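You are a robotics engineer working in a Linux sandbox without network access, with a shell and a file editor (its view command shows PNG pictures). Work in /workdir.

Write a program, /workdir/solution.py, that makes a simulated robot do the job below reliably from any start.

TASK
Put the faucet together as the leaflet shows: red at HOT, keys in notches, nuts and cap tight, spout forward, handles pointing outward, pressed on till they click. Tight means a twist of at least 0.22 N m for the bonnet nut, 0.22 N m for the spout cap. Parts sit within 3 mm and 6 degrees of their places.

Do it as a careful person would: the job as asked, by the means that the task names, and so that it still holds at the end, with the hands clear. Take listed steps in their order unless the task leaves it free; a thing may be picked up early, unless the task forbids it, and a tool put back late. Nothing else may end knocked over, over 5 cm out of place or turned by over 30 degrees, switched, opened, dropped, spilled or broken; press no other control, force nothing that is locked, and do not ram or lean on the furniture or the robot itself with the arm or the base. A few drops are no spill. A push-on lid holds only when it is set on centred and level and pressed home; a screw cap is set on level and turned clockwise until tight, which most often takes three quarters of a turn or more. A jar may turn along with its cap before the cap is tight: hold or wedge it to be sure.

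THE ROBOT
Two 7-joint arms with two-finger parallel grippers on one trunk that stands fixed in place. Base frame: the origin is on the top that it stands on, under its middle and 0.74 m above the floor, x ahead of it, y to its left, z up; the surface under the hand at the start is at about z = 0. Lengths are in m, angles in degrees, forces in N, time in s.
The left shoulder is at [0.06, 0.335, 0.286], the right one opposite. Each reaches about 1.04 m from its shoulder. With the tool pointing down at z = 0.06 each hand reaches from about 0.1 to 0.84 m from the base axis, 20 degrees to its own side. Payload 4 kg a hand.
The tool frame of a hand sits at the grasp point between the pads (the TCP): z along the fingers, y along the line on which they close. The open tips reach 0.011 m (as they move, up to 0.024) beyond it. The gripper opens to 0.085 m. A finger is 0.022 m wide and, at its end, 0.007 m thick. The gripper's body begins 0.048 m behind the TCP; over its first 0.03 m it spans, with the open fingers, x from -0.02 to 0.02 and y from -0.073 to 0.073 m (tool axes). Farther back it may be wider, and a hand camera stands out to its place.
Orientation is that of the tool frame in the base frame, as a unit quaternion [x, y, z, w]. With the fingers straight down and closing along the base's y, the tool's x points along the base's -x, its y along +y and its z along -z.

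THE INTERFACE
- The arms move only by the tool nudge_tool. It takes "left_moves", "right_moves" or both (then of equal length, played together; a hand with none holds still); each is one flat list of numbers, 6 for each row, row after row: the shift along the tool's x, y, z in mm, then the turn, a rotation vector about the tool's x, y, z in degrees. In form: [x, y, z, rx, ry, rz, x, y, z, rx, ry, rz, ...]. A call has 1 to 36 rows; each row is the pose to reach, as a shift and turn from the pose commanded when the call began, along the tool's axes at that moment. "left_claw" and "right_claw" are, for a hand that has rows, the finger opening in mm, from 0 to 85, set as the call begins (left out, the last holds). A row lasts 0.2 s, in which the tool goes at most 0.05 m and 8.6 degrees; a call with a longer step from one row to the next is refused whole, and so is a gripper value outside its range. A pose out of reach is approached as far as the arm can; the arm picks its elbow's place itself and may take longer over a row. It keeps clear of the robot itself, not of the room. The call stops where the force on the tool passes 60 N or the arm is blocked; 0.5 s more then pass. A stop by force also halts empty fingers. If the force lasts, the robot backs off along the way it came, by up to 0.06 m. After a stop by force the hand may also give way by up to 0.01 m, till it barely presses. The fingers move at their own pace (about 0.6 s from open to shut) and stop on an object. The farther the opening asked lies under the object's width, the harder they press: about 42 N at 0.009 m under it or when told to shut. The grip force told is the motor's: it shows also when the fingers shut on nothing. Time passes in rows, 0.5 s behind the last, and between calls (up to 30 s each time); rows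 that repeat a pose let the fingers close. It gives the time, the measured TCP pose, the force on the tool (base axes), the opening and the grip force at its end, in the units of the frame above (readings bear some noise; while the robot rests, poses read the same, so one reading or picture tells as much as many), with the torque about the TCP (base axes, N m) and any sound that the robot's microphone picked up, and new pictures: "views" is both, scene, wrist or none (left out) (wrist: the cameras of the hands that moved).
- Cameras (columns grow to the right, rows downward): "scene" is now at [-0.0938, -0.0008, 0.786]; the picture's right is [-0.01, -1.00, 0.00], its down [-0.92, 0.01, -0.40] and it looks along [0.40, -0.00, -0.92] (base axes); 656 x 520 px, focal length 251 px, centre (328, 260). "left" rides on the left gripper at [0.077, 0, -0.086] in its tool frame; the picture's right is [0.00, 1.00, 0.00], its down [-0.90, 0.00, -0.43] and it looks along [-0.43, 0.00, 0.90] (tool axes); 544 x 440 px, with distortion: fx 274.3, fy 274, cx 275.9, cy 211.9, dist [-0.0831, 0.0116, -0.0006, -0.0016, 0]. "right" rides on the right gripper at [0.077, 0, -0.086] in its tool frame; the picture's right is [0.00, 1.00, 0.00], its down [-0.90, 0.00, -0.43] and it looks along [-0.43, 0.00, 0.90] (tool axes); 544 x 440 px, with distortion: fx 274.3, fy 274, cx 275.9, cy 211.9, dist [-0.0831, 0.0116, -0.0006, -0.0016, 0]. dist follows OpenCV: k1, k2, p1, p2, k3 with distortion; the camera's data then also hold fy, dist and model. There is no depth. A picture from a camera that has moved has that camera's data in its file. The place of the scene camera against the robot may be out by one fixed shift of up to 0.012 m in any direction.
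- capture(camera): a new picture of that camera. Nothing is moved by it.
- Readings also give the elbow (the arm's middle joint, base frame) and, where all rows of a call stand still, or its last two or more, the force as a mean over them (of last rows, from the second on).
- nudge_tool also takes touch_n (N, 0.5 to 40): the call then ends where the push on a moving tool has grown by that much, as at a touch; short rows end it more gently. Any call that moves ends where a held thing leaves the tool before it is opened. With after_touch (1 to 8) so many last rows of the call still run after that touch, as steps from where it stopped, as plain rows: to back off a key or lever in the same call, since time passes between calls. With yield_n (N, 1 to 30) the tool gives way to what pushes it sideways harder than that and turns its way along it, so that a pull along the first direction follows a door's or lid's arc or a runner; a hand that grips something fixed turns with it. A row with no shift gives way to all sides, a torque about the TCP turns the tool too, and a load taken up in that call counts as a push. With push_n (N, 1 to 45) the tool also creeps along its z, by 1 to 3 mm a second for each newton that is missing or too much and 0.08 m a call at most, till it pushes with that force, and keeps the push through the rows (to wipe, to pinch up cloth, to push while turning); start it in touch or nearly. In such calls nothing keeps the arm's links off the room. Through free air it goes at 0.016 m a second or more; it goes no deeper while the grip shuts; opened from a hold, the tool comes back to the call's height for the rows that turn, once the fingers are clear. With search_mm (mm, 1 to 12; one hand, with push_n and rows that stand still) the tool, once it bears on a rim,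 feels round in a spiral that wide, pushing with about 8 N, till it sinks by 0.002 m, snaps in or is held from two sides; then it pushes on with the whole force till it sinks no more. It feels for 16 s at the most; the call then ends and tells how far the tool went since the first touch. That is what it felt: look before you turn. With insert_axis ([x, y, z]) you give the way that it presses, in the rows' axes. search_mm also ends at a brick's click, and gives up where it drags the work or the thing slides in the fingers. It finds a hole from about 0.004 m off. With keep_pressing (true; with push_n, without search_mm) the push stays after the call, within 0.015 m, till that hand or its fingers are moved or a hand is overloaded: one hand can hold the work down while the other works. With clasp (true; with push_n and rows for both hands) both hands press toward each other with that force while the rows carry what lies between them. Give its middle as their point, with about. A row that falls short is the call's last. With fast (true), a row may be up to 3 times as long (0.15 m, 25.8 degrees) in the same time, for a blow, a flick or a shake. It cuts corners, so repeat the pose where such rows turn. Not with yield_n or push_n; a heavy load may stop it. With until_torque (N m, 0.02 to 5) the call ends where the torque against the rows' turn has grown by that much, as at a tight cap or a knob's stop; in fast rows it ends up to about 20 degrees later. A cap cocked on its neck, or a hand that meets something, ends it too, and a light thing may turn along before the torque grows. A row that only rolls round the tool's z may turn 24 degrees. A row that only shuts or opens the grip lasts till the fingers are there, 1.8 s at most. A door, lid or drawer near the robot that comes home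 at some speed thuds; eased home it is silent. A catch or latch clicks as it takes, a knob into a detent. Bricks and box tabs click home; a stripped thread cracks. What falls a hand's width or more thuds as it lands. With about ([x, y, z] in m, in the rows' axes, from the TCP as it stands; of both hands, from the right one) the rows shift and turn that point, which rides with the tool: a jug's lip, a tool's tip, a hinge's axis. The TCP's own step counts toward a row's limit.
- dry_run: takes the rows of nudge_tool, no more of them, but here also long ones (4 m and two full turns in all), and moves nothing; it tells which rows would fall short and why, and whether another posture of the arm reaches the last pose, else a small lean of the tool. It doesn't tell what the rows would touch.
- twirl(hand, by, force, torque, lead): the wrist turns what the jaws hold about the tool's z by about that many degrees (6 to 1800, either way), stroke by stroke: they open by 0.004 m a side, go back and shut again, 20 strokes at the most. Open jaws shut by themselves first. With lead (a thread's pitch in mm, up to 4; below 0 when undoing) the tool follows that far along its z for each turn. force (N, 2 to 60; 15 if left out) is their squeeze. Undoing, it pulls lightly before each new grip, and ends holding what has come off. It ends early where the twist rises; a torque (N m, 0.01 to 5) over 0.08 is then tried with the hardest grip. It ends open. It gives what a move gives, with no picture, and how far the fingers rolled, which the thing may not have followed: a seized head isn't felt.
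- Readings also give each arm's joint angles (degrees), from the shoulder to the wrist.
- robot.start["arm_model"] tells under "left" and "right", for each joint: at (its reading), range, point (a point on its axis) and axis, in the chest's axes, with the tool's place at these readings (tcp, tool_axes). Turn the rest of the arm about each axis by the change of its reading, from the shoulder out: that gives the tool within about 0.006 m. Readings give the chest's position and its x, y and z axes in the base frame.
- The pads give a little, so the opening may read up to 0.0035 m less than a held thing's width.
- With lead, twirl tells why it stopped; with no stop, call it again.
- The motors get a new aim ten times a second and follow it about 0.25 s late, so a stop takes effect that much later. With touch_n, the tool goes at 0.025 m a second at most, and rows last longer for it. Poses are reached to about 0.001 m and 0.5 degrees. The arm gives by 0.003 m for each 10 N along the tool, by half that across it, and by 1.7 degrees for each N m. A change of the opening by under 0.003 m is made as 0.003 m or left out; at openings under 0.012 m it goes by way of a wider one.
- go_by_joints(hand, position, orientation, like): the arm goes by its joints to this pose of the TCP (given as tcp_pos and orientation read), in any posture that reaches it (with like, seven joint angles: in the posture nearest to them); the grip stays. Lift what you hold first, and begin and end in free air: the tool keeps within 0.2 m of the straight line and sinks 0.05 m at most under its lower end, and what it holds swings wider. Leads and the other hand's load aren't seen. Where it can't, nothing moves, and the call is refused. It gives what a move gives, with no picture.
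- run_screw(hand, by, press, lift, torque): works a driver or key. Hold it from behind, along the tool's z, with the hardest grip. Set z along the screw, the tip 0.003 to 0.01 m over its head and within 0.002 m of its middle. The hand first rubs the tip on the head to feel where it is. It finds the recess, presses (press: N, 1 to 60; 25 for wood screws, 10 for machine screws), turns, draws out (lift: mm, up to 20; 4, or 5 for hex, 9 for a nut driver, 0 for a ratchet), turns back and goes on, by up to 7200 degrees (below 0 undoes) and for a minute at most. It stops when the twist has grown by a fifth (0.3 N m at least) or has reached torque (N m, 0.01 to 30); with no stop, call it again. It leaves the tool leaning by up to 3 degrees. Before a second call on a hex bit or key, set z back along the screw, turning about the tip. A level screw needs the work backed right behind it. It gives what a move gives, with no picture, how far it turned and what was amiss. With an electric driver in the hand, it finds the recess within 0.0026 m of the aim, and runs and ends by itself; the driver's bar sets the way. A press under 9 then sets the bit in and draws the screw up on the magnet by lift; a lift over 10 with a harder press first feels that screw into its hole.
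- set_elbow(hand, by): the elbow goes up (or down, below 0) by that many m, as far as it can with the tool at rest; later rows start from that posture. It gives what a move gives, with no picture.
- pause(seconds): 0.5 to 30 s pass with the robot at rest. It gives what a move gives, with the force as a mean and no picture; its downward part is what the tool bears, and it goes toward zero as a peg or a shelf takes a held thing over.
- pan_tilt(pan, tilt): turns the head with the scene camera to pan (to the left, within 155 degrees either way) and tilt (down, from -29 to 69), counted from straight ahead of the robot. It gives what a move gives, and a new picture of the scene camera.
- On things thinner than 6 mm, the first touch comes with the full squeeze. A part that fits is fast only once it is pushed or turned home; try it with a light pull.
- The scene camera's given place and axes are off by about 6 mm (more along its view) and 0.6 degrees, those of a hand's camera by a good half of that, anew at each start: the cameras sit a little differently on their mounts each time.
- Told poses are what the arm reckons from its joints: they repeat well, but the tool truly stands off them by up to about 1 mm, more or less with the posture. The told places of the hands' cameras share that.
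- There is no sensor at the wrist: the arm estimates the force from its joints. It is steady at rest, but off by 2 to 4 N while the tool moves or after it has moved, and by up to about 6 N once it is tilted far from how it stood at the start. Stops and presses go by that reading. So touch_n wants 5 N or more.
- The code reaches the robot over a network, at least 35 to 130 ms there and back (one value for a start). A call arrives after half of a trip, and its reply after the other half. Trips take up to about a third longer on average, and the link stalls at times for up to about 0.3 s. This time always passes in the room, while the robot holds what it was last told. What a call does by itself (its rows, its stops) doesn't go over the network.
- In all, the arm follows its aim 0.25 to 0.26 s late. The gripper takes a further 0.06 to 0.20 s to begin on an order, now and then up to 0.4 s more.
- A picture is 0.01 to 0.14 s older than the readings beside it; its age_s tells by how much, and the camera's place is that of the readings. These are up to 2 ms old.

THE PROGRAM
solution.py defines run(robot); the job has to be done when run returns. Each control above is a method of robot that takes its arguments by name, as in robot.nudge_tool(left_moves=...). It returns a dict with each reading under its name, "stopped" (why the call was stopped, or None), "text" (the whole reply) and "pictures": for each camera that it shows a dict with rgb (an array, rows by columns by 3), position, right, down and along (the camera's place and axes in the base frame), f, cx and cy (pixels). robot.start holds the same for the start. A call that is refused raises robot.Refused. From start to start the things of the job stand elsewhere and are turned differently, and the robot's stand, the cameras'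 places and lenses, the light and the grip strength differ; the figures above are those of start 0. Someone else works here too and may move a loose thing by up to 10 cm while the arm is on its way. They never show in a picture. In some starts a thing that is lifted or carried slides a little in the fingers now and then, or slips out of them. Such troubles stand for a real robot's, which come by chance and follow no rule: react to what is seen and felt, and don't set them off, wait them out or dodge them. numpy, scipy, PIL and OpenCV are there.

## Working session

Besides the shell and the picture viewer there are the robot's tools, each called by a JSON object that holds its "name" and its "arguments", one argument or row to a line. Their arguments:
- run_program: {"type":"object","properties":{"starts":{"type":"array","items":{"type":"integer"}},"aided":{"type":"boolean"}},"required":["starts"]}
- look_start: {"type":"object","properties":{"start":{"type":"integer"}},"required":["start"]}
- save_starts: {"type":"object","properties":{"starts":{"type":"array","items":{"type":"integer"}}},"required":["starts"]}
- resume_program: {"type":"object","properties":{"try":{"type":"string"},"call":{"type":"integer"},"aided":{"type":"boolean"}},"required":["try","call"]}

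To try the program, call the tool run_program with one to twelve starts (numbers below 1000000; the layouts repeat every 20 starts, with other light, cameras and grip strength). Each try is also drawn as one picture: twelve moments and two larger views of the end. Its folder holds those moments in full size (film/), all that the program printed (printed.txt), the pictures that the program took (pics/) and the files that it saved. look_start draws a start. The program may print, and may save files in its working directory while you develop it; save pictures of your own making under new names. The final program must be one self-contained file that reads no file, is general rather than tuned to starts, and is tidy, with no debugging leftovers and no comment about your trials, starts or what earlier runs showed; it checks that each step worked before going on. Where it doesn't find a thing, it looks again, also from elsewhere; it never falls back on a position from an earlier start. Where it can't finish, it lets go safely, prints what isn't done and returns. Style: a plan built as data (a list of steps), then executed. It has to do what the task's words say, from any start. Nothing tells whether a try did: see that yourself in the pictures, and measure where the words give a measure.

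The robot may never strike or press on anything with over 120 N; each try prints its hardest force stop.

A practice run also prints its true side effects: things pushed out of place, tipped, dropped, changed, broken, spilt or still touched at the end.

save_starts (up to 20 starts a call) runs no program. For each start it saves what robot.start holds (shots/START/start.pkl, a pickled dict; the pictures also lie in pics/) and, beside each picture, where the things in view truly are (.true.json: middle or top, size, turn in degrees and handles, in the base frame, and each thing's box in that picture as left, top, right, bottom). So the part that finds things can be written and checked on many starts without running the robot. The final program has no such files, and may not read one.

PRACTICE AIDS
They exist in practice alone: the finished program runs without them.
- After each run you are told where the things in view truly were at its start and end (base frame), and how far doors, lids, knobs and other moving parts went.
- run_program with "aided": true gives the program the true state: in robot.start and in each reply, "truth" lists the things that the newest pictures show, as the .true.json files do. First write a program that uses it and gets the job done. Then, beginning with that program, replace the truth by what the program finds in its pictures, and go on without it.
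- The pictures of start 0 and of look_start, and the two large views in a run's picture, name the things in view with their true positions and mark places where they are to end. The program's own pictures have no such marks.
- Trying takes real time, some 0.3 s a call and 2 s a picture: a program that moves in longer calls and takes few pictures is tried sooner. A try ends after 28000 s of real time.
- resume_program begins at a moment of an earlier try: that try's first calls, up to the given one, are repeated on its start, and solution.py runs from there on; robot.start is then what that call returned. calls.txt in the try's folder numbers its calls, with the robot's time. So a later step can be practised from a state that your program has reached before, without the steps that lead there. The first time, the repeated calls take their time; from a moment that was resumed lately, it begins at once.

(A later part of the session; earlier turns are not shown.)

```bash
cd /workdir && cat src/h_bench.py
```

```text
# ---------------------------------------------------------------- finding things

WORK_AREA = ((-0.1, -0.6), (0.8, 0.75))
SURE = 0.48  # the confidence that counts as found; a little less after each search in vain
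SEEN = 0.35  # the confidence that confirms a thing where it is expected
CLOSE_ENOUGH = 1.7 * MM  # the pixel size at which a part can be told from the others


class Bench:
    """The things on the table, and the looking that keeps their poses up to date."""

    def __init__(self, robot, parts):
        self.parts, self.body, self.board, self.leaflet, self.easel = parts, body(), board(), leaflet(), easel()
        self.room = Room([robot_stand(), self.body, self.board, self.leaflet, *parts, self.easel])
        self.room.things[0].pose = np.eye(4)
        self.rig = Rig(robot, self.room)
        self.views = [self.rig.view(robot.start['pictures']['scene'])]
        self.table, self.body_poses = None, {}
        self.mistakes, self.dismissed, self.rummaged = [], [], []
        self.sure = dict.fromkeys(parts, SURE)

    def placed(self, *but):
        return [thing for thing in self.room.things if thing.pose is not None and thing not in but]

    def screens(self, thing):
        """The things that may hide it."""
        return self.placed(thing, self.board)

    def missing(self):
        return [part for part in self.parts if part.pose is None and all(arm.load is not part for arm in self.rig.arms)]

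    def ground(self, points):
        """The height of what a loose part would lie on at each of the points."""
        heights = np.zeros(len(points))
        for thing, index in ((self.board, 0), (self.body, 0), (self.body, 1)):
            if thing.pose is not None:
                block = thing.shapes[index]
                heights[block.covers(carry_back(thing.pose, points))] = (block.centre + block.half)[2]
        return heights

    def on_table(self, points, margin=0.0):
        return self.table.shapes[0].covers(carry_back(self.table.pose, points), margin)

    def survey(self):
        """Finds the faucet, the room round it and the parts."""
        for pan in (0, 35, -35, 70, -70):
            if self.find_large(self.body, 0.5):
                break
            self.views = [self.rig.turn_head(pan)]
        else:
            raise Setback('the faucet body is nowhere in sight')
        self.find_furniture(self.views[0])
        for arm in sorted(self.rig.arms, key=lambda arm: -arm.tool[2, 3]):
            self.rig.park(arm)
        self.look_from_head()
        for arm in self.rig.arms[::-1]:
            self.find_furniture(self.views[0])
            self.measure_body(arm)
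        self.find_furniture(self.views[0])
        centre = (self.body if self.board.pose is None else self.board).centre
        self.views += self.look(centre, (0.36, 0.36), 40)
        for thing in (self.board, self.leaflet):
            if thing.pose is not None:
                pose = polish(thing, thing.pose, self.views[1:], slack((8, 8, 0), (0, 0, 1)), [self.body])
                thing.pose = fit(thing, pose, self.views, slack((6, 6, 0), (0, 0, 2)), [self.body], (6, 4, 2))
        if self.leaflet.pose is not None:
            self.easel.pose = self.leaflet.pose @ invert(self.leaflet.rests[0])
        self.find_parts(centre)

    def measure_body(self, arm):
        """Finds the body's exact pose as one arm reckons it; calibrates that arm's camera and the head's on it."""
        views = self.rig.look_round(arm, carry(self.body.pose, 0.07 * Z), (0.28, 0.24, 0.28, 0.24), 60)
        if len(views) < 3:
            raise Setback(f'the {arm.name} hand cannot look at the faucet body')
        former, fingers = self.body.pose, open_fingers()
        aim_by_fingers(fingers, views)
        self.body.pose = polish(self.body, former, views, slack((10, 10, 0), (0, 0, 1)), blurs=(2, 2, 1))
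        calibrate(self.body, views, slack((12, 12, 1), (0.1, 0.1, 1.5)), fingers)
        self.carry_fitted(former)
        if confidence(self.body, self.body.pose, views, [part for part in self.parts if part.fitted]) < 0.45:
            raise Setback('the faucet body is not where it seemed to be')
        self.body_poses[arm] = self.body.pose
        self.views += views
        calibrate(self.body, self.views[:1], slack((0.5, 0.5, 0.5)))

    def carry_fitted(self, former):
        """Lets the fitted parts follow the body from its former pose."""
        for part in self.parts:
            if part.fitted:
                part.pose = self.body.pose @ invert(former) @ part.pose

    def has_moved(self, thing):
        """Whether the body or the board shows clearly better at another pose, which it then takes."""
        former = thing.pose
        if former is not None:
            least = max(SEEN, agreement(thing, former, self.views)[0][0] + 0.2)
            self.find_large(thing, least, yaws=yaw_of(former) + np.array([-45, 45]))
        return thing.pose is not former

    def look_from_head(self):
        middle = carry(self.body.pose, np.array([-0.1, 0.22, 0]))
        self.views = [self.rig.turn_head(np.degrees(np.arctan2(middle[1], middle[0] + 0.09)))]

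    def find_large(self, thing, least, views=None, yaws=(0, 360)):
        """Looks for the body, the board or the leaflet; it keeps its pose if there is no better one."""
        views = views or self.views
        masks = [view.beside(self.placed(thing, *self.parts)) for view in views]
        chart = Map([thing], views, masks, ((-0.2, -0.9), (1, 0.9)), 10 * MM, lambda points: 0)
        poses = [] if thing.pose is None else [thing.pose]
        for pose in itertools.islice(chart.likely_poses(thing, thing.rests[0], yaws), 5):
            for spread in (slack((15, 15, 0), (0, 0, 4)), slack((25, 25, 0))):
                pose = fit(thing, polish(thing, pose, views, spread), views, slack((10, 10, 0), (0, 0, 3)))
                poses.append(pose)
        scores = [agreement(thing, pose, views)[0][0] for pose in poses]
        if max(scores, default=0) > least:
            thing.pose = poses[np.argmax(scores)]
        return thing.pose is not None

    def find_furniture(self, view):
        """The leaflet and the board, which face the user as the faucet does, and the table with its walls."""
        for thing in (self.leaflet, self.board):
            self.find_large(thing, 0.3, [view], yaw_of(self.body.pose) + np.array([-35, 35]))
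        cells = grid(*[np.arange(-200, 200) * 6 * MM] * 2, [0])
        points = carry(self.body.pose, cells)
        shown = view.shows(points)
        likeness = view.likeness('table', view.project(points).reshape(400, 400, 2)) * shown.reshape(400, 400)
        table = cv2.erode(likeness, np.ones((7, 7))).ravel() > 0.6
        if not table.any():
            raise Setback('the table is not in sight')
        low, high = np.percentile(cells[table], (0.1, 99.9), axis=0) + [[-0.025], [0.025]]
        self.table = Thing('table', [Block('table', *np.c_[low, high][:2] / MM, (-1, 0))])
        self.table.pose = self.body.pose
        walls = [(self.body.pose[:3, :3] @ normal, edge) for normal, edge in ((X, high[0]), (Y, high[1]), (-Y, -low[1]))
                 if np.sum(shown & (cells @ normal > edge + 0.03)) > 1500]
        self.room.walls = [np.r_[normal, edge + normal @ self.body.pose[:3, 3]] for normal, edge in walls]

    def look(self, target, distances, variety=35, facing=Z):
        """Views of the target, by the hand that is best placed for it."""
        def awkwardness(arm):
            return abs(length((target - arm.shoulder)[:2]) - 0.45) + 0.12 * (arm in self.rig.parked)

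        for arm in sorted(self.rig.arms, key=awkwardness):
            views = self.rig.look_round(arm, target, distances, variety, facing)
            if views:
                return views
        return []

    def find_parts(self, centre):
        """Looks until all parts are found: at doubtful spots, then wherever no close view has been, from a centre out."""
        cells = grid(*[np.arange(low, high, 0.04) for low, high in zip(*WORK_AREA)], [0.02])
        cells = cells[self.on_table(cells, 0.01) & (self.room.gaps(np.c_[cells + 0.03 * Z, np.zeros(len(cells))]) > 0)]
        cells, visited = cells[np.argsort(length(cells - centre))], []
        for _ in range(14):
            doubtful, odd = self.identify(), []
            if self.missing():
                odd = self.odd_spots(centre)
                self.search_spots(odd)
            if not self.missing():
                break
            targets = [*doubtful[:1], *odd[:2], *doubtful[1:3], *cells[~self.seen_closely(cells)], *odd]
            targets = [spot for spot in targets if all(length(spot - other) > 0.05 for other in visited)]
            for target in targets[:8]:
                visited.append(target)
                views = self.look(target, (0.27,))
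                self.views += views
                if views:
                    break
        for part in self.missing():
            self.sure[part] = max(SEEN, self.sure[part] - 0.04)
        del self.views[1:], self.dismissed[:], self.rummaged[:]

    def charts(self, *pitches):
        """Maps of what the views show on the table, apart from the known things."""
        masks = [view.beside(self.placed(self.board)) * (1 - view.beside([self.table])) for view in self.views]
        return [Map(self.missing(), self.views, masks, WORK_AREA, pitch * MM, self.ground) for pitch in pitches]

    def odd_spots(self, centre):
        """Where a missing part may lie in some odd way, the likeliest first: where something unknown shows,
        and on or beside the body, where colours do not tell."""
        spots, shares = self.charts(3.5)[0].blobs()
        on_body = carry(self.body.pose, grid([-0.06, 0, 0.06], np.arange(-0.15, 0.16, 0.06), [0.06]))
        spots, shares = np.vstack([spots, on_body]), np.r_[shares, np.full(len(on_body), 0.3)]
        spots = spots[np.argsort(0.5 * length((spots - centre)[:, :2]) - shares)]
        return spots[self.on_table(spots, 0.035)]

    def search_spots(self, spots):
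        """Searches the first few spots of which there are new close views for the missing parts."""
        before = len(self.rummaged)
        for spot in spots:
            parts = list({part.name: part for part in self.missing()}.values())
            views = [view for view in best_views(spot, self.views) if view.pixel_size(spot) < CLOSE_ENOUGH]
            earlier = [used for other, used in self.rummaged if length(spot - other) < 0.02]
            if not parts or (len(self.rummaged) - before) * len(parts) >= 3:
                return
            if len(views) > 1 and len(earlier) < 2 and not any(views[0] in used for used in earlier):
                self.rummaged.append((spot, views))
                score, pose, part = max(((*self.rummage(part, spot, views), part) for part in parts),
                                        key=lambda result: result[0])
                if score * self.credence(part, pose) > self.sure[part] and self.is_vacant(part, pose):
                    part.pose = pose

    def seen_closely(self, points):
        seen = np.zeros(len(points), bool)
        for view in self.views:
            shows = view.shows(points) & (view.pixel_size(points) < CLOSE_ENOUGH)
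            for thing in self.placed(self.board):
                shows[shows] = ~thing.hides(carry_back(thing.pose, points[shows] + 0.02 * Z),
                                            carry_back(thing.pose, view.eye))
            seen |= shows
        return seen

    def is_vacant(self, thing, pose):
        """Whether the thing could be at the pose, on the table and not in another thing."""
        points = carry(pose, np.vstack([thinned(thing.skin[:, :3], 60), thing.middle]))
        gaps = [other.distance(carry_back(other.pose, points)) - other.berth + 2.5 * MM * (other is self.body)
                for other in self.placed(thing, self.board)]
        return np.mean(np.min(gaps, 0) < MM) < 0.12 and self.on_table(points).all()

    def identify(self, any_rest=False):
        """Places the missing parts that the views show clearly, the clearest first; returns the doubtful spots."""
        missing, guesses, doubtful, found = self.missing(), {}, [], []
        if not missing:
            return []
        fine, coarse = self.charts(3.5, 6)
        for part in missing:
            if part.name not in guesses:
                guesses[part.name] = self.guess(part, fine if part.reach < 0.08 else coarse, any_rest)
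        ranked = sorted(((*guess, part) for part in missing for guess in guesses[part.name]), key=lambda g: -g[0])
        for score, pose, part in ranked:
            if part.pose is None and score > 0.22 and self.is_vacant(part, pose):
                centre, least = carry(pose, part.middle), found[0] - 0.2 if found else 0 if any_rest else 0.6
                if score > max(least, self.sure[part]) and self.seen_closely(centre[None])[0]:
                    part.pose, found = pose, found + [score]
                else:
                    doubtful.append(centre)
        return self.identify(True) if found or not any_rest else doubtful

    def guess(self, part, chart, any_rest):
        """Poses that the part may have, each with the confidence in it."""
        def is_open(pose):
            tried = [apart(pose, other) for name, other in self.dismissed if name == part.name]
            return all(distance > 0.01 or angle > 20 for distance, angle in tried) and self.is_vacant(part, pose)

        guesses, screens = [], self.screens(part)
        for rest in part.rests if any_rest else part.rests[:1]:
            for rough in itertools.islice(filter(is_open, chart.likely_poses(part, rest)), 3 if any_rest else 5):
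                centre = carry(rough, part.middle)
                views = best_views(centre, self.views)
                spin = 0 if part.round and abs(rough[2, 2]) > 0.99 else 10
                pose = polish(part, rough, views, slack((6, 6, 0), (0, 0, spin)), screens)
                guesses.append((confidence(part, pose, views, screens), pose))
                if guesses[-1][0] < 0.25 and self.seen_closely(centre[None])[0]:
                    self.dismissed.append((part.name, rough))
        for score, pose in sorted(guesses, key=lambda guess: -guess[0])[:2 * any_rest]:
            if 0.25 < score < 0.6:
                guesses.append(self.measure(part, pose, best_views(carry(pose, part.middle), self.views)))
        return [(score * self.credence(part, pose), pose) for score, pose in guesses]

    def credence(self, part, pose):
        """Less than 1 for an unusual pose, and for one at which a close look has not shown the part."""
        doubts = sum(name == part.name and length(carry(pose, part.middle) - spot) < 0.01 for name, spot in self.mistakes)
        return (1 if pose[2, 2] > 0.99 else 0.92) * 0.88 ** doubts

    def at_rest(self, part, pose):
        """The nearest pose in which the part lies on the ground in one of its usual ways."""
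        spins = [turn(Z, spin) for spin in (range(0, 360, 5) if part.round else [0])]
        rest = max((rest @ spin for rest in part.rests for spin in spins), key=lambda rest: rest[2, :3] @ pose[2, :3])
        level = turn(Z, yaw_of(pose @ invert(rest))) @ rest
        level[:2, 3] += carry(pose - level, part.middle)[:2]
        lowest = carry(level, part.skin[:, :3])
        return shift(z=np.median(self.ground(lowest[lowest[:, 2] < MM]))) @ level

    def measure(self, part, pose, views):
        """The part's exact pose near a rough one, at rest unless it clearly leans, and the confidence in it."""
        screens, lean = self.screens(part), 0.3 / part.reach
        level = pose if part.fitted else self.at_rest(part, pose)
        level = polish(part, level, views, slack((4, 4, 0), (0, 0, 5)), screens, (1, 1, 0))
        level = fit(part, level, views, slack((3, 3, 0.7), (0, 0, 4)), screens, (3, 2, 1.5),
                    level if part.fitted else self.at_rest(part, level))
        results = [(confidence(part, level, views, screens), level)]
        for free in (level, pose):
            for scale in (1, 0.5):
                free = polish(part, free, views, scale * slack((3, 3, 3), (lean, lean, 4)), screens, (1, 1, 0))
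            free = fit(part, free, views, slack((3, 3, 3), (8, 8, 4)), screens, (3, 2, 1.5, 1.5))
            askew = length(free[2, :3] - level[2, :3] if not part.round else free[:3, 2] - level[:3, 2]) * part.reach
            if max(askew, abs(carry(free - level, part.middle)[2])) > 2 * MM:
                results.append((confidence(part, free, views, screens) - 0.03, free))
        return max(results, key=lambda result: result[0])

    def rummage(self, part, spot, views):
        """The confidence in the part's best pose near a spot, in any attitude and on top of whatever is there."""
        screens, lean, rough = self.screens(part), min(0.5 / part.reach, 10), []
        places = spot * (1, 1, 0) + grid(*[np.arange(-30, 31, 6) * MM] * 2, [0])
        for attitude in part.attitudes():
            points = places[:, None] + carry(attitude, thinned(part.skin[:, :3], 80))
            heights = (self.ground(points.reshape(-1, 3)).reshape(len(places), -1) - points[..., 2]).max(1)
            shifts = places + heights[:, None] * Z
            scores = agreement(part, frame(shifts.mean(0)) @ attitude, views[:2], (),
                               np.c_[shifts - shifts.mean(0), 0 * shifts], 2)[0]
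            rough.append((scores.max(), frame(shifts[np.argmax(scores)]) @ attitude))
        poses = [pose for _, pose in sorted(rough, key=lambda each: -each[0])]
        for count, scale, blurs in ((len(poses) // 20 + 10, 1, (2, 1)), (8, 0.6, (1, 1, 0))):
            spread = scale * slack((4, 4, 4), (lean, lean, lean))
            poses = [polish(part, pose, views, spread, screens, blurs) for pose in poses[:count]]
            poses.sort(key=lambda pose: -agreement(part, pose, views, screens, blur=blurs[-1])[0][0])
        return max((self.measure(part, pose, views) for pose in poses[:3]), key=lambda result: result[0])

    def search_again(self, near):
        """Takes a new look round, beginning near a point, and finds the loose parts that are not where they were."""
        self.look_from_head()
        near, former = near * (1, 1, 0) + 0.02 * Z, self.body.pose
        self.has_moved(self.board)
        if self.has_moved(self.body):
            self.carry_fitted(former)
            self.body_poses.clear()
        for arm in self.rig.arms:
            if arm not in self.body_poses:
                self.measure_body(arm)
        self.views += self.look(near, (0.33, 0.33), 40)
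        for part in self.parts:
            if part.pose is not None and not part.fitted:
                views, screens = best_views(part.centre, self.views, 2), self.screens(part)
                score, amount = agreement(part, polish(part, part.pose, views, slack((2, 2, 0)), screens), views, screens)
                if amount > 25 and score[0] < 0.25:
                    part.pose = None
        self.find_parts(near)

    def inspect(self, part):
        """Measures the part's pose from close by; tells whether its key, if it has one, was seen."""
        distance, views = max(0.19, 0.13 + 1.4 * part.reach), []
        for variety in (35, 70):
            views += self.look(part.centre, (distance, distance), variety, part.pose[:3, 2])
            score, pose = self.measure(part, part.pose, views)
            if not part.fitted and score < (0.65 if part.round else SURE):
                other_score, other_pose = self.rummage(part, part.centre, views[::-1])
                if other_score > score + 0.04 and self.is_vacant(part, other_pose):
                    score, pose = other_score, other_pose
            keyed = pose if part.key is None else None if part.fitted else find_key(part, pose, views)
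            if score > SURE and (keyed is not None or part.fitted):
                break
        others = [other for other in self.parts if other.name != part.name and not other.fitted]
        rival = max((confidence(other, pose, views, self.screens(part)) for other in others), default=0)
        if score < (SEEN if part.fitted else max(self.sure[part] - 0.04, rival)):
            self.mistakes.append((part.name, part.centre))
            part.pose, part.fitted = None, False
            raise Setback(f'the {part.name} is not where it was')
        part.pose = pose if keyed is None else keyed
        return keyed is not None

    def confirm(self, part, view):
        """Checks that the part is still there, and corrects its pose for the hand that took the view."""
        screens = self.screens(part)
        pose = fit(part, part.pose, [view], slack((1.5, 1.5, 0.3), (0, 0, 1)), screens, (3, 2, 1.5))
        score, amount = agreement(part, pose, [view], screens)
        if amount > 25 and score[0] < SEEN:
            raise Setback(f'the {part.name} has moved')
        part.pose = pose

    def locate_socket(self, socket, arm, view):
        """The body's pose as one arm finds it round a socket, in a view of its load over that socket."""
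        load = copy(arm.load)
        load.pose = arm.tool @ arm.grip
        screens, expected = [load] + [part for part in self.parts if part.pose is not None], self.body_poses[arm]
        pose = polish(self.body, expected, [view], slack((2, 2, 0)), screens, (1, 1, 0))
        pose = fit(self.body, pose, [view], slack((0.7, 0.7, 0.3), (0, 0, 0.2)), screens, (3, 2, 1.5), expected,
                   socket.middle)
        score, amount = agreement(self.body, pose, [view], screens)
        if amount > 100 and score[0] < SEEN:
            raise Setback('the faucet body has moved')
        return pose

    def check_grip(self, arm, view):
        """Measures how the load sits between the fingers, where it may have sagged or slid, most likely downward.
        The hand's shadow dulls colours."""
        part, axes, screens, views = arm.load, arm.tool[:3, :3], self.screens(arm.load), [view]
        view.colour_weight, reaches = 0.1, (3, 2, 1.5)
        taken, pads = arm.tool @ arm.first_grip, carry_back(arm.first_grip, 0.015 * Z)
        poses = [fit(part, taken, views, slack((1, 0.5, 0.4), (0.3, 0.7, 0.3), axes), screens, reaches, pivot=pads)]
        for pose in (taken, arm.tool @ arm.grip, shift(z=-7 * MM) @ taken):
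            for scale in (1, 0.5):
                pose = polish(part, pose, views, scale * slack((1.5, 0, 3), (0, 6, 0), axes), screens, pivot=pads)
            poses.append(fit(part, pose, views, slack((1, 0.5, 2), (0.3, 4, 0.3), axes), screens, reaches, pivot=pads))
        slides = np.array([carry(pose - poses[0], pads) for pose in poses])
        scores = [confidence(part, pose, views, screens) for pose in poses] - length(slides * (20, 20, 5))
        pose = poses[np.argmax(scores + 0.04 * (np.arange(len(poses)) == 0))]
        keyed = part.key and find_key(part, pose, views)
        arm.grip = invert(arm.tool) @ (pose if keyed is None or apart(keyed, pose)[1] > 10 else keyed)
```

```bash
cd /workdir && cat src/i_plan.py src/j_hands.py
```

```text
# ---------------------------------------------------------------- choosing grasps

APPROACH = 0.05  # from how far back the open fingers come in


@dataclass
class Stance:
    """How an arm stands to hold a part at a pose: its tool pose there, its postures before and after."""
    cost: float
    tool: np.ndarray
    opening: float
    rise: float
    backed_off: np.ndarray
    lifted: np.ndarray


@dataclass
class Move:
    """One carrying of a part, from where it is to the target pose."""
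    arm: Arm
    grasp: Grasp
    pick: Stance
    place: Stance
    target: np.ndarray
    final: bool

    @property
    def cost(self):
        return self.grasp.penalty + self.pick.cost + self.place.cost + effort(self.pick.lifted, self.place.lifted) / 8


class Planner:
    """Finds the moves that take one part to its place, by way of the table where one grasp will not do."""

    def __init__(self, bench, part):
        self.bench, self.rig, self.part = bench, bench.rig, part
        self.stances, self.rises, self.least_gap = {}, {}, 0.8 * MM

    def rise(self, pose):
        """How far the part has to be lifted from a pose to be clear of what is round it."""
        key = np.round(carry(pose, np.array([0 * Z, Z])), 3).tobytes() if self.part.round else pose.tobytes()
        if key not in self.rises:
            rises = np.arange(0.03, 0.125, 0.005)
            balls = placed(np.array([shift(z=rise) @ pose for rise in rises]), load_balls(self.part, UPRIGHT))
            gaps = np.minimum(self.bench.room.gaps(balls, [self.part]).min(1), TRAVEL_GAP + MM)
            self.rises[key] = rises[np.argmax(gaps >= gaps.max() - MM / 2)]
        return self.rises[key]

    def stance(self, arm, grasp, pose):
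        tool = pose @ grasp.tool
        key = arm, grasp.width, (np.round(tool, 4) + 0.0).tobytes()
        if key not in self.stances:
            self.stances[key] = self.find_stance(arm, grasp, tool, pose) if tool[2, 2] < -0.35 else None
        return self.stances[key]

    def find_stance(self, arm, grasp, tool, pose):
        def gap(opening, way, shares):
            tools = np.array([frame(share * way) @ tool for share in shares])
            return self.bench.room.gaps(placed(tools, np.vstack([hand_balls(opening), WRIST_BALLS])), [self.part]).min()

        back, up, lean = -APPROACH * tool[:3, 2], self.rise(pose) * Z, tilt_of(tool @ DOWN)
        if gap(grasp.width, up, (0, 0.25, 0.5, 0.75, 1)) < self.least_gap or self.staleness(tool) > 5:
            return None
        for spare in (0.024, 0.014, 0.008):
            opening = grasp.width + spare
            tightest = gap(opening, back, (0, 0.25, 0.6))
            if opening <= WIDE_OPEN and tightest > self.least_gap and gap(opening, back, [1]) > 5 * MM:
                break
        else:
            return None
        for twist in TWISTS:
            postures = (arm.posture(frame(way) @ tool, twist) for way in (0 * Z, back, up))
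            joints = np.array(list(itertools.takewhile(lambda row: row is not None, postures)))
            if len(joints) < 3 or np.ptp(joints, axis=0).max() > 45:
                continue
            if self.bench.room.gaps(arm.link_balls(joints)).min() > 8 * MM:
                to_limits = np.min(np.minimum(joints - JOINT_RANGES[:, 0], JOINT_RANGES[:, 1] - joints))
                beside = self.rig.clearance(arm, joints[:1], opening, [self.part], False, False, False).min()
                cost = (12 * MM / max(beside + MM, MM) + max(1 - tightest / (3 * MM), 0) + 0.024 / spare
                        + abs(twist) / 40 + 3 / (to_limits + 3) + lean / 50 + (lean / 50) ** 4 + self.staleness(tool))
                return Stance(cost, tool, opening, up[2], *joints[1:])
        return None

    def staleness(self, tool):
        """A penalty for being like the earlier approaches to the part, which have not settled the matter."""
        unlike = np.array([apart(tool @ flip, earlier) for earlier in self.part.approaches
                           for flip in (UPRIGHT, turn(Z, 180))]).reshape(-1, 2) / (0.015, 30)
        return 3 * np.exp(-length(unlike) ** 2).sum()

    def moves(self, source, targets, final=False):
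        """The moves from the source pose to one of the targets, the best first."""
        found = []
        for arm, grasp in itertools.product(self.rig.arms, self.part.grasps):
            pick = (grasp.final or not final) and self.stance(arm, grasp, source)
            for target in targets if pick else ():
                lying = self.part.round and abs(target[2, 2]) < 0.9
                for pose in [target @ turn(Z, half - grasp.spin) for half in (0, 180)] if lying else [target]:
                    place = self.stance(arm, grasp, pose)
                    found += [Move(arm, grasp, pick, place, pose, final)] if place else []
        return sorted(found, key=lambda move: move.cost)

    def free_spots(self, near):
        """Places on the table with room for the part and a hand, the handiest first."""
        spots = grid(*[np.arange(low, high, 0.03) for low, high in zip(*WORK_AREA)], [0])
        radius = min(self.part.reach, 0.05)
        spots = spots[self.bench.on_table(spots, radius + 0.06)]
        gaps = self.bench.room.gaps(np.c_[spots + 0.005 * Z, np.full(len(spots), radius + 0.01)], [self.part], False)
        spans = np.array([length((spots - arm.shoulder)[:, :2]) for arm in self.rig.arms])
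        costs = length(spots - near) + 2 * np.maximum(np.abs(spans - 0.46).max(0) - 0.14, 0) - 6 * gaps
        chosen = []
        for i in np.argsort(costs):
            if gaps[i] > 0.012 and len(chosen) < 7 and all(length(spots[i] - other) > 0.08 for other in chosen):
                chosen.append(spots[i])
        return chosen

    def table_poses(self, spot, way):
        """The part set down on a spot in one way, turned in all directions that there is room for and that
        have not been tried."""
        way = frame(-carry(way, self.part.middle) * (1, 1, 0)) @ way
        poses = np.array([frame(spot) @ turn(Z, yaw) @ way for yaw in range(0, 360, 30)])
        balls = placed(poses, load_balls(self.part, UPRIGHT))
        return [pose for pose in poses[self.bench.room.gaps(balls, [self.part], table=False).min(1) > 0.012]
                if all(apart(pose, earlier)[0] > 0.02 or apart(pose, earlier)[1] > 20 for earlier in self.part.stops)]

    def first_move(self, source, goal, spots, stops, ways):
        """The first move toward the goal with so many stops on the spots, each more upright than the last; or None."""
        if not stops:
            spins = range(0, 360, 15) if self.part.round and self.part.key is None else [0]
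            return next(iter(self.moves(source, [goal @ turn(Z, spin) for spin in spins], True)), None)
        for spot, way in itertools.product(spots, ways):
            better = [other for other in ways if tilt_of(other) < tilt_of(way) - 20]
            if (stops > 1) != (tilt_of(way) > 45):
                continue
            tried = set()
            for move in self.moves(source, self.table_poses(spot, way)):
                settled = self.bench.at_rest(self.part, move.target)
                key = np.round(settled[:3, 2 if self.part.round and stops > 1 else 0], 1).tobytes()
                if key not in tried and self.first_move(settled, goal, [spot], stops - 1, better):
                    return move
                tried.add(key)
        return None

    def next_move(self, goal, direct=True):
        """The next move toward the goal: with the fewest stops, and with room to spare if there is one.
        Where no whole way can be foreseen, any move to a free spot; None if no hand can get at the part."""
        source, here = self.part.pose, self.part.centre * (1, 1, 0)
        spots = self.free_spots((here + goal[:3, 3] * (1, 1, 0)) / 2) + [here]
        for self.least_gap in (0.8 * MM, -1.5 * MM):
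            self.stances = {}
            for stops in range(1 - direct, 3):
                move = self.first_move(source, goal, spots, stops, self.part.set_downs)
                if move:
                    return move
        return self.move_aside(spots)

    def move_aside(self, spots):
        """A move that leaves the part on one of the spots, as upright as can be; or None."""
        as_it_lies = self.part.grounded(frame(rotation=self.part.pose[:3, :3]))
        for way, spot in itertools.product([*self.part.set_downs, as_it_lies], spots):
            for move in self.moves(self.part.pose, self.table_poses(spot, way)):
                return move
        return None

    def hold(self, grasps):
        """The best arm, grasp and stance for working on the part where it is."""
        options = [(arm, grasp, stance) for arm in self.rig.arms for grasp in grasps
                   if (stance := self.stance(arm, grasp, self.part.pose))]
        if not options:
            raise Setback(f'no hand can get at the {self.part.name}')
        return min(options, key=lambda o: o[1].penalty + o[2].cost + effort(o[0].joints, o[2].backed_off) / 4)

    def way_down(self, arm):
        """A pose on the table for the part that the arm holds, and the stance for it."""
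        grasp = Grasp(UPRIGHT, 0, arm.opening / MM)
        grasp.tool = invert(arm.first_grip)
        spins = [turn(Z, spin) for spin in (range(0, 360, 30) if self.part.round else [0])]
        ways = [*self.part.set_downs, self.part.grounded(frame(rotation=(arm.tool @ arm.grip)[:3, :3]))]
        for way, spot in itertools.product(ways, self.free_spots(arm.tool[:3, 3] * (1, 1, 0))):
            options = [(pose @ spin, stance) for pose in self.table_poses(spot, way) for spin in spins
                       if (stance := self.stance(arm, grasp, pose @ spin))]
            if options:
                return min(options, key=lambda option: option[1].cost + effort(arm.joints, option[1].lifted) / 4)
        raise Setback(f'no place to put the {self.part.name} down')


# ---------------------------------------------------------------- handling parts

TOUCH = 6  # newtons
TIGHT = 0.4  # newton metres
SEATED = 4 * MM  # how much too high a seated part may seem to be
SEARCH = [0 * X] + [carry(turn(Z, angle), radius * MM * X)
                    for radius, first in ((1.3, 0), (2.5, 30)) for angle in first + np.array([0, 180, 60, 240, 120, 300])]
KEY_SEARCH = (0, 4, -4, 8, -8, 13, -13)


class Hands:
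    """Picks parts up, sets them down and works on them. Whatever goes wrong, the hand ends in free air."""

    def __init__(self, bench):
        self.bench, self.rig = bench, bench.rig

    def reach_for(self, part, arm, grasp, stance, opening=None):
        """Brings the fingers to the part, after a last look at it."""
        part.approaches.append(stance.tool)
        self.rig.set_fingers(arm, stance.opening if opening is None else opening)
        self.rig.travel(arm, stance.backed_off)
        self.bench.confirm(part, self.rig.snap(arm))
        tool = part.pose @ grasp.tool
        self.rig.slide(arm, tool @ shift(z=-0.9 * APPROACH))
        self.rig.slide(arm, tool, 4 * MM, touch_n=TOUCH + 1)
        if apart(arm.tool, tool)[0] > 7 * MM:
            self.back_off(arm)
            raise Setback(f'the {arm.name} hand met something on its way to the {part.name}')

    def back_off(self, arm, opening=None):
        if opening is not None:
            self.rig.set_fingers(arm, opening)
        self.rig.slide(arm, arm.aim @ shift(z=-APPROACH), 10 * MM)

    def close_on(self, part, arm, grasp, stance):
        self.reach_for(part, arm, grasp, stance)
        self.rig.set_fingers(arm, 0)
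        if not -3.5 * MM < arm.opening - grasp.width < 4.5 * MM:
            self.back_off(arm, stance.opening)
            raise Setback(f'the fingers missed the {part.name}')

    def pick_up(self, part, move):
        arm = move.arm
        self.close_on(part, arm, move.grasp, move.pick)
        arm.grip = arm.first_grip = invert(arm.tool) @ part.pose
        arm.load, part.pose, part.fitted = part, None, False
        if self.rig.slide(arm, shift(z=move.pick.rise) @ arm.aim, 5 * MM, touch_n=15)['stopped']:
            self.let_go(arm, move.pick)
            raise Setback(f'the {part.name} did not come along')

    def let_go(self, arm, stance):
        arm.load.pose, arm.load = arm.tool @ arm.grip, None
        self.back_off(arm, stance.opening)

    def check_hold(self, arm):
        """Makes sure that the load is still between the fingers."""
        if arm.opening < 4 * MM:
            part, arm.load = arm.load, None
            part.lost_at = arm.tool @ arm.grip
            self.back_off(arm)
            raise Setback(f'the {part.name} has slipped out of the fingers')

    def look_at_load(self, arm):
        self.check_hold(arm)
        view = self.rig.snap(arm)
        self.bench.check_grip(arm, view)
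        return view

    def carry_to(self, arm, pose, stride=0.02, **options):
        """Takes the load straight to a pose."""
        self.rig.slide(arm, pose @ invert(arm.grip), stride, **options)
        self.check_hold(arm)

    def set_down(self, arm, target, stance):
        """Puts the load on the table."""
        part = arm.load
        self.rig.travel(arm, stance.lifted)
        self.look_at_load(arm)
        self.carry_to(arm, shift(z=0.02) @ target)
        self.carry_to(arm, shift(z=-1.5 * MM) @ target, 3 * MM, touch_n=TOUCH)
        self.let_go(arm, stance)
        part.pose = self.bench.at_rest(part, part.pose)
        part.stops.append(target)

    def lower(self, arm, target, entry):
        """Lowers the load onto the target pose, past a mouth that is entry higher; returns how high it is left."""
        part, levels = arm.load, [(-1.5 * MM, TOUCH)]
        if not part.round and entry > 0.02:
            levels = [(entry - 8 * MM, TOUCH), (entry / 2 - 4 * MM, 2 * TOUCH), (-1.5 * MM, 2 * TOUCH)]
        for level, force in levels:
            self.carry_to(arm, shift(z=level) @ target, 3.5 * MM, touch_n=force)
            if not part.round:
                self.look_at_load(arm)
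            height = (arm.tool @ arm.grip - target)[2, 3]
            if height > entry - SEATED:
                break
        return height

    def insert(self, move, socket):
        """Puts the load into or over a socket; where it catches, tries again a little aside or turned."""
        arm, part, place = move.arm, move.arm.load, invert(self.bench.body.pose) @ move.target
        entry, offsets, spins = socket.skin[:, 2].max() - place[2, 3], list(SEARCH), list(KEY_SEARCH)
        self.rig.travel(arm, move.place.lifted)
        while offsets and spins:
            body_pose = self.bench.locate_socket(socket, arm, self.look_at_load(arm))
            target = frame(offsets[0]) @ body_pose @ place @ turn(Z, spins[0])
            self.carry_to(arm, shift(z=move.place.rise - 8 * MM) @ target)
            height = self.lower(arm, target, entry)
            if height < SEATED:
                self.let_go(arm, move.place)
                return
            (spins if part.key and height < entry / 2 else offsets).pop(0)
            self.rig.slide(arm, shift(z=move.place.rise - height) @ arm.aim, 8 * MM)
        raise Setback(f'the {part.name} does not go on')

    def unload(self, arm):
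        """Frees a hand of what it may still hold."""
        self.rig.set_fingers(arm, 0)
        if arm.opening < 4 * MM:
            arm.load.lost_at, arm.load = arm.tool @ arm.grip, None
        else:
            self.set_down(arm, *Planner(self.bench, arm.load).way_down(arm))

    def screw(self, part):
        """Turns the part clockwise until it is tight."""
        grasps = [grasp for grasp in part.grasps if grasp.final]
        arm, grasp, stance = Planner(self.bench, part).hold(grasps)
        self.reach_for(part, arm, grasp, stance)
        for _ in range(3):
            reply = self.rig.note(self.rig.robot.twirl(hand=arm.name, by=1200, torque=TIGHT, lead=1.5))
            if reply['stopped']:
                break
        self.back_off(arm)
        if 'torque' not in (reply['stopped'] or ''):
            raise Setback(f'the {part.name} does not get tight')

    def press(self, part):
        """Presses on the part's top with shut fingers until it clicks."""
        grasps = [Grasp(shift(z=part.skin[:, 2].max()), spin, 0, bite=-1.5) for spin in range(0, 360, 30)]
        arm, grasp, stance = Planner(self.bench, part).hold(grasps)
        self.reach_for(part, arm, grasp, stance, opening=0)
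        for force in (20, 30, 40):
            if 'snap' not in self.rig.sounds:
                self.rig.nudge(arm, [arm.aim] * 10, push_n=force)
        self.back_off(arm)
        if 'snap' not in self.rig.sounds:
            raise Setback(f'the {part.name} does not click')

    def swivel(self, part, angle):
        """Turns a fitted part about its axis."""
        arm, grasp, stance = Planner(self.bench, part).hold([grasp for grasp in part.grasps if grasp.final])
        self.close_on(part, arm, grasp, stance)
        grip, shares = invert(part.pose) @ arm.aim, np.linspace(0, 1, 3 + int(abs(angle) / 6))[1:]
        self.rig.nudge(arm, [part.pose @ turn(Z, share * angle) @ grip for share in shares], touch_n=20)
        part.pose = arm.tool @ invert(grip)
        self.back_off(arm, stance.opening)
```

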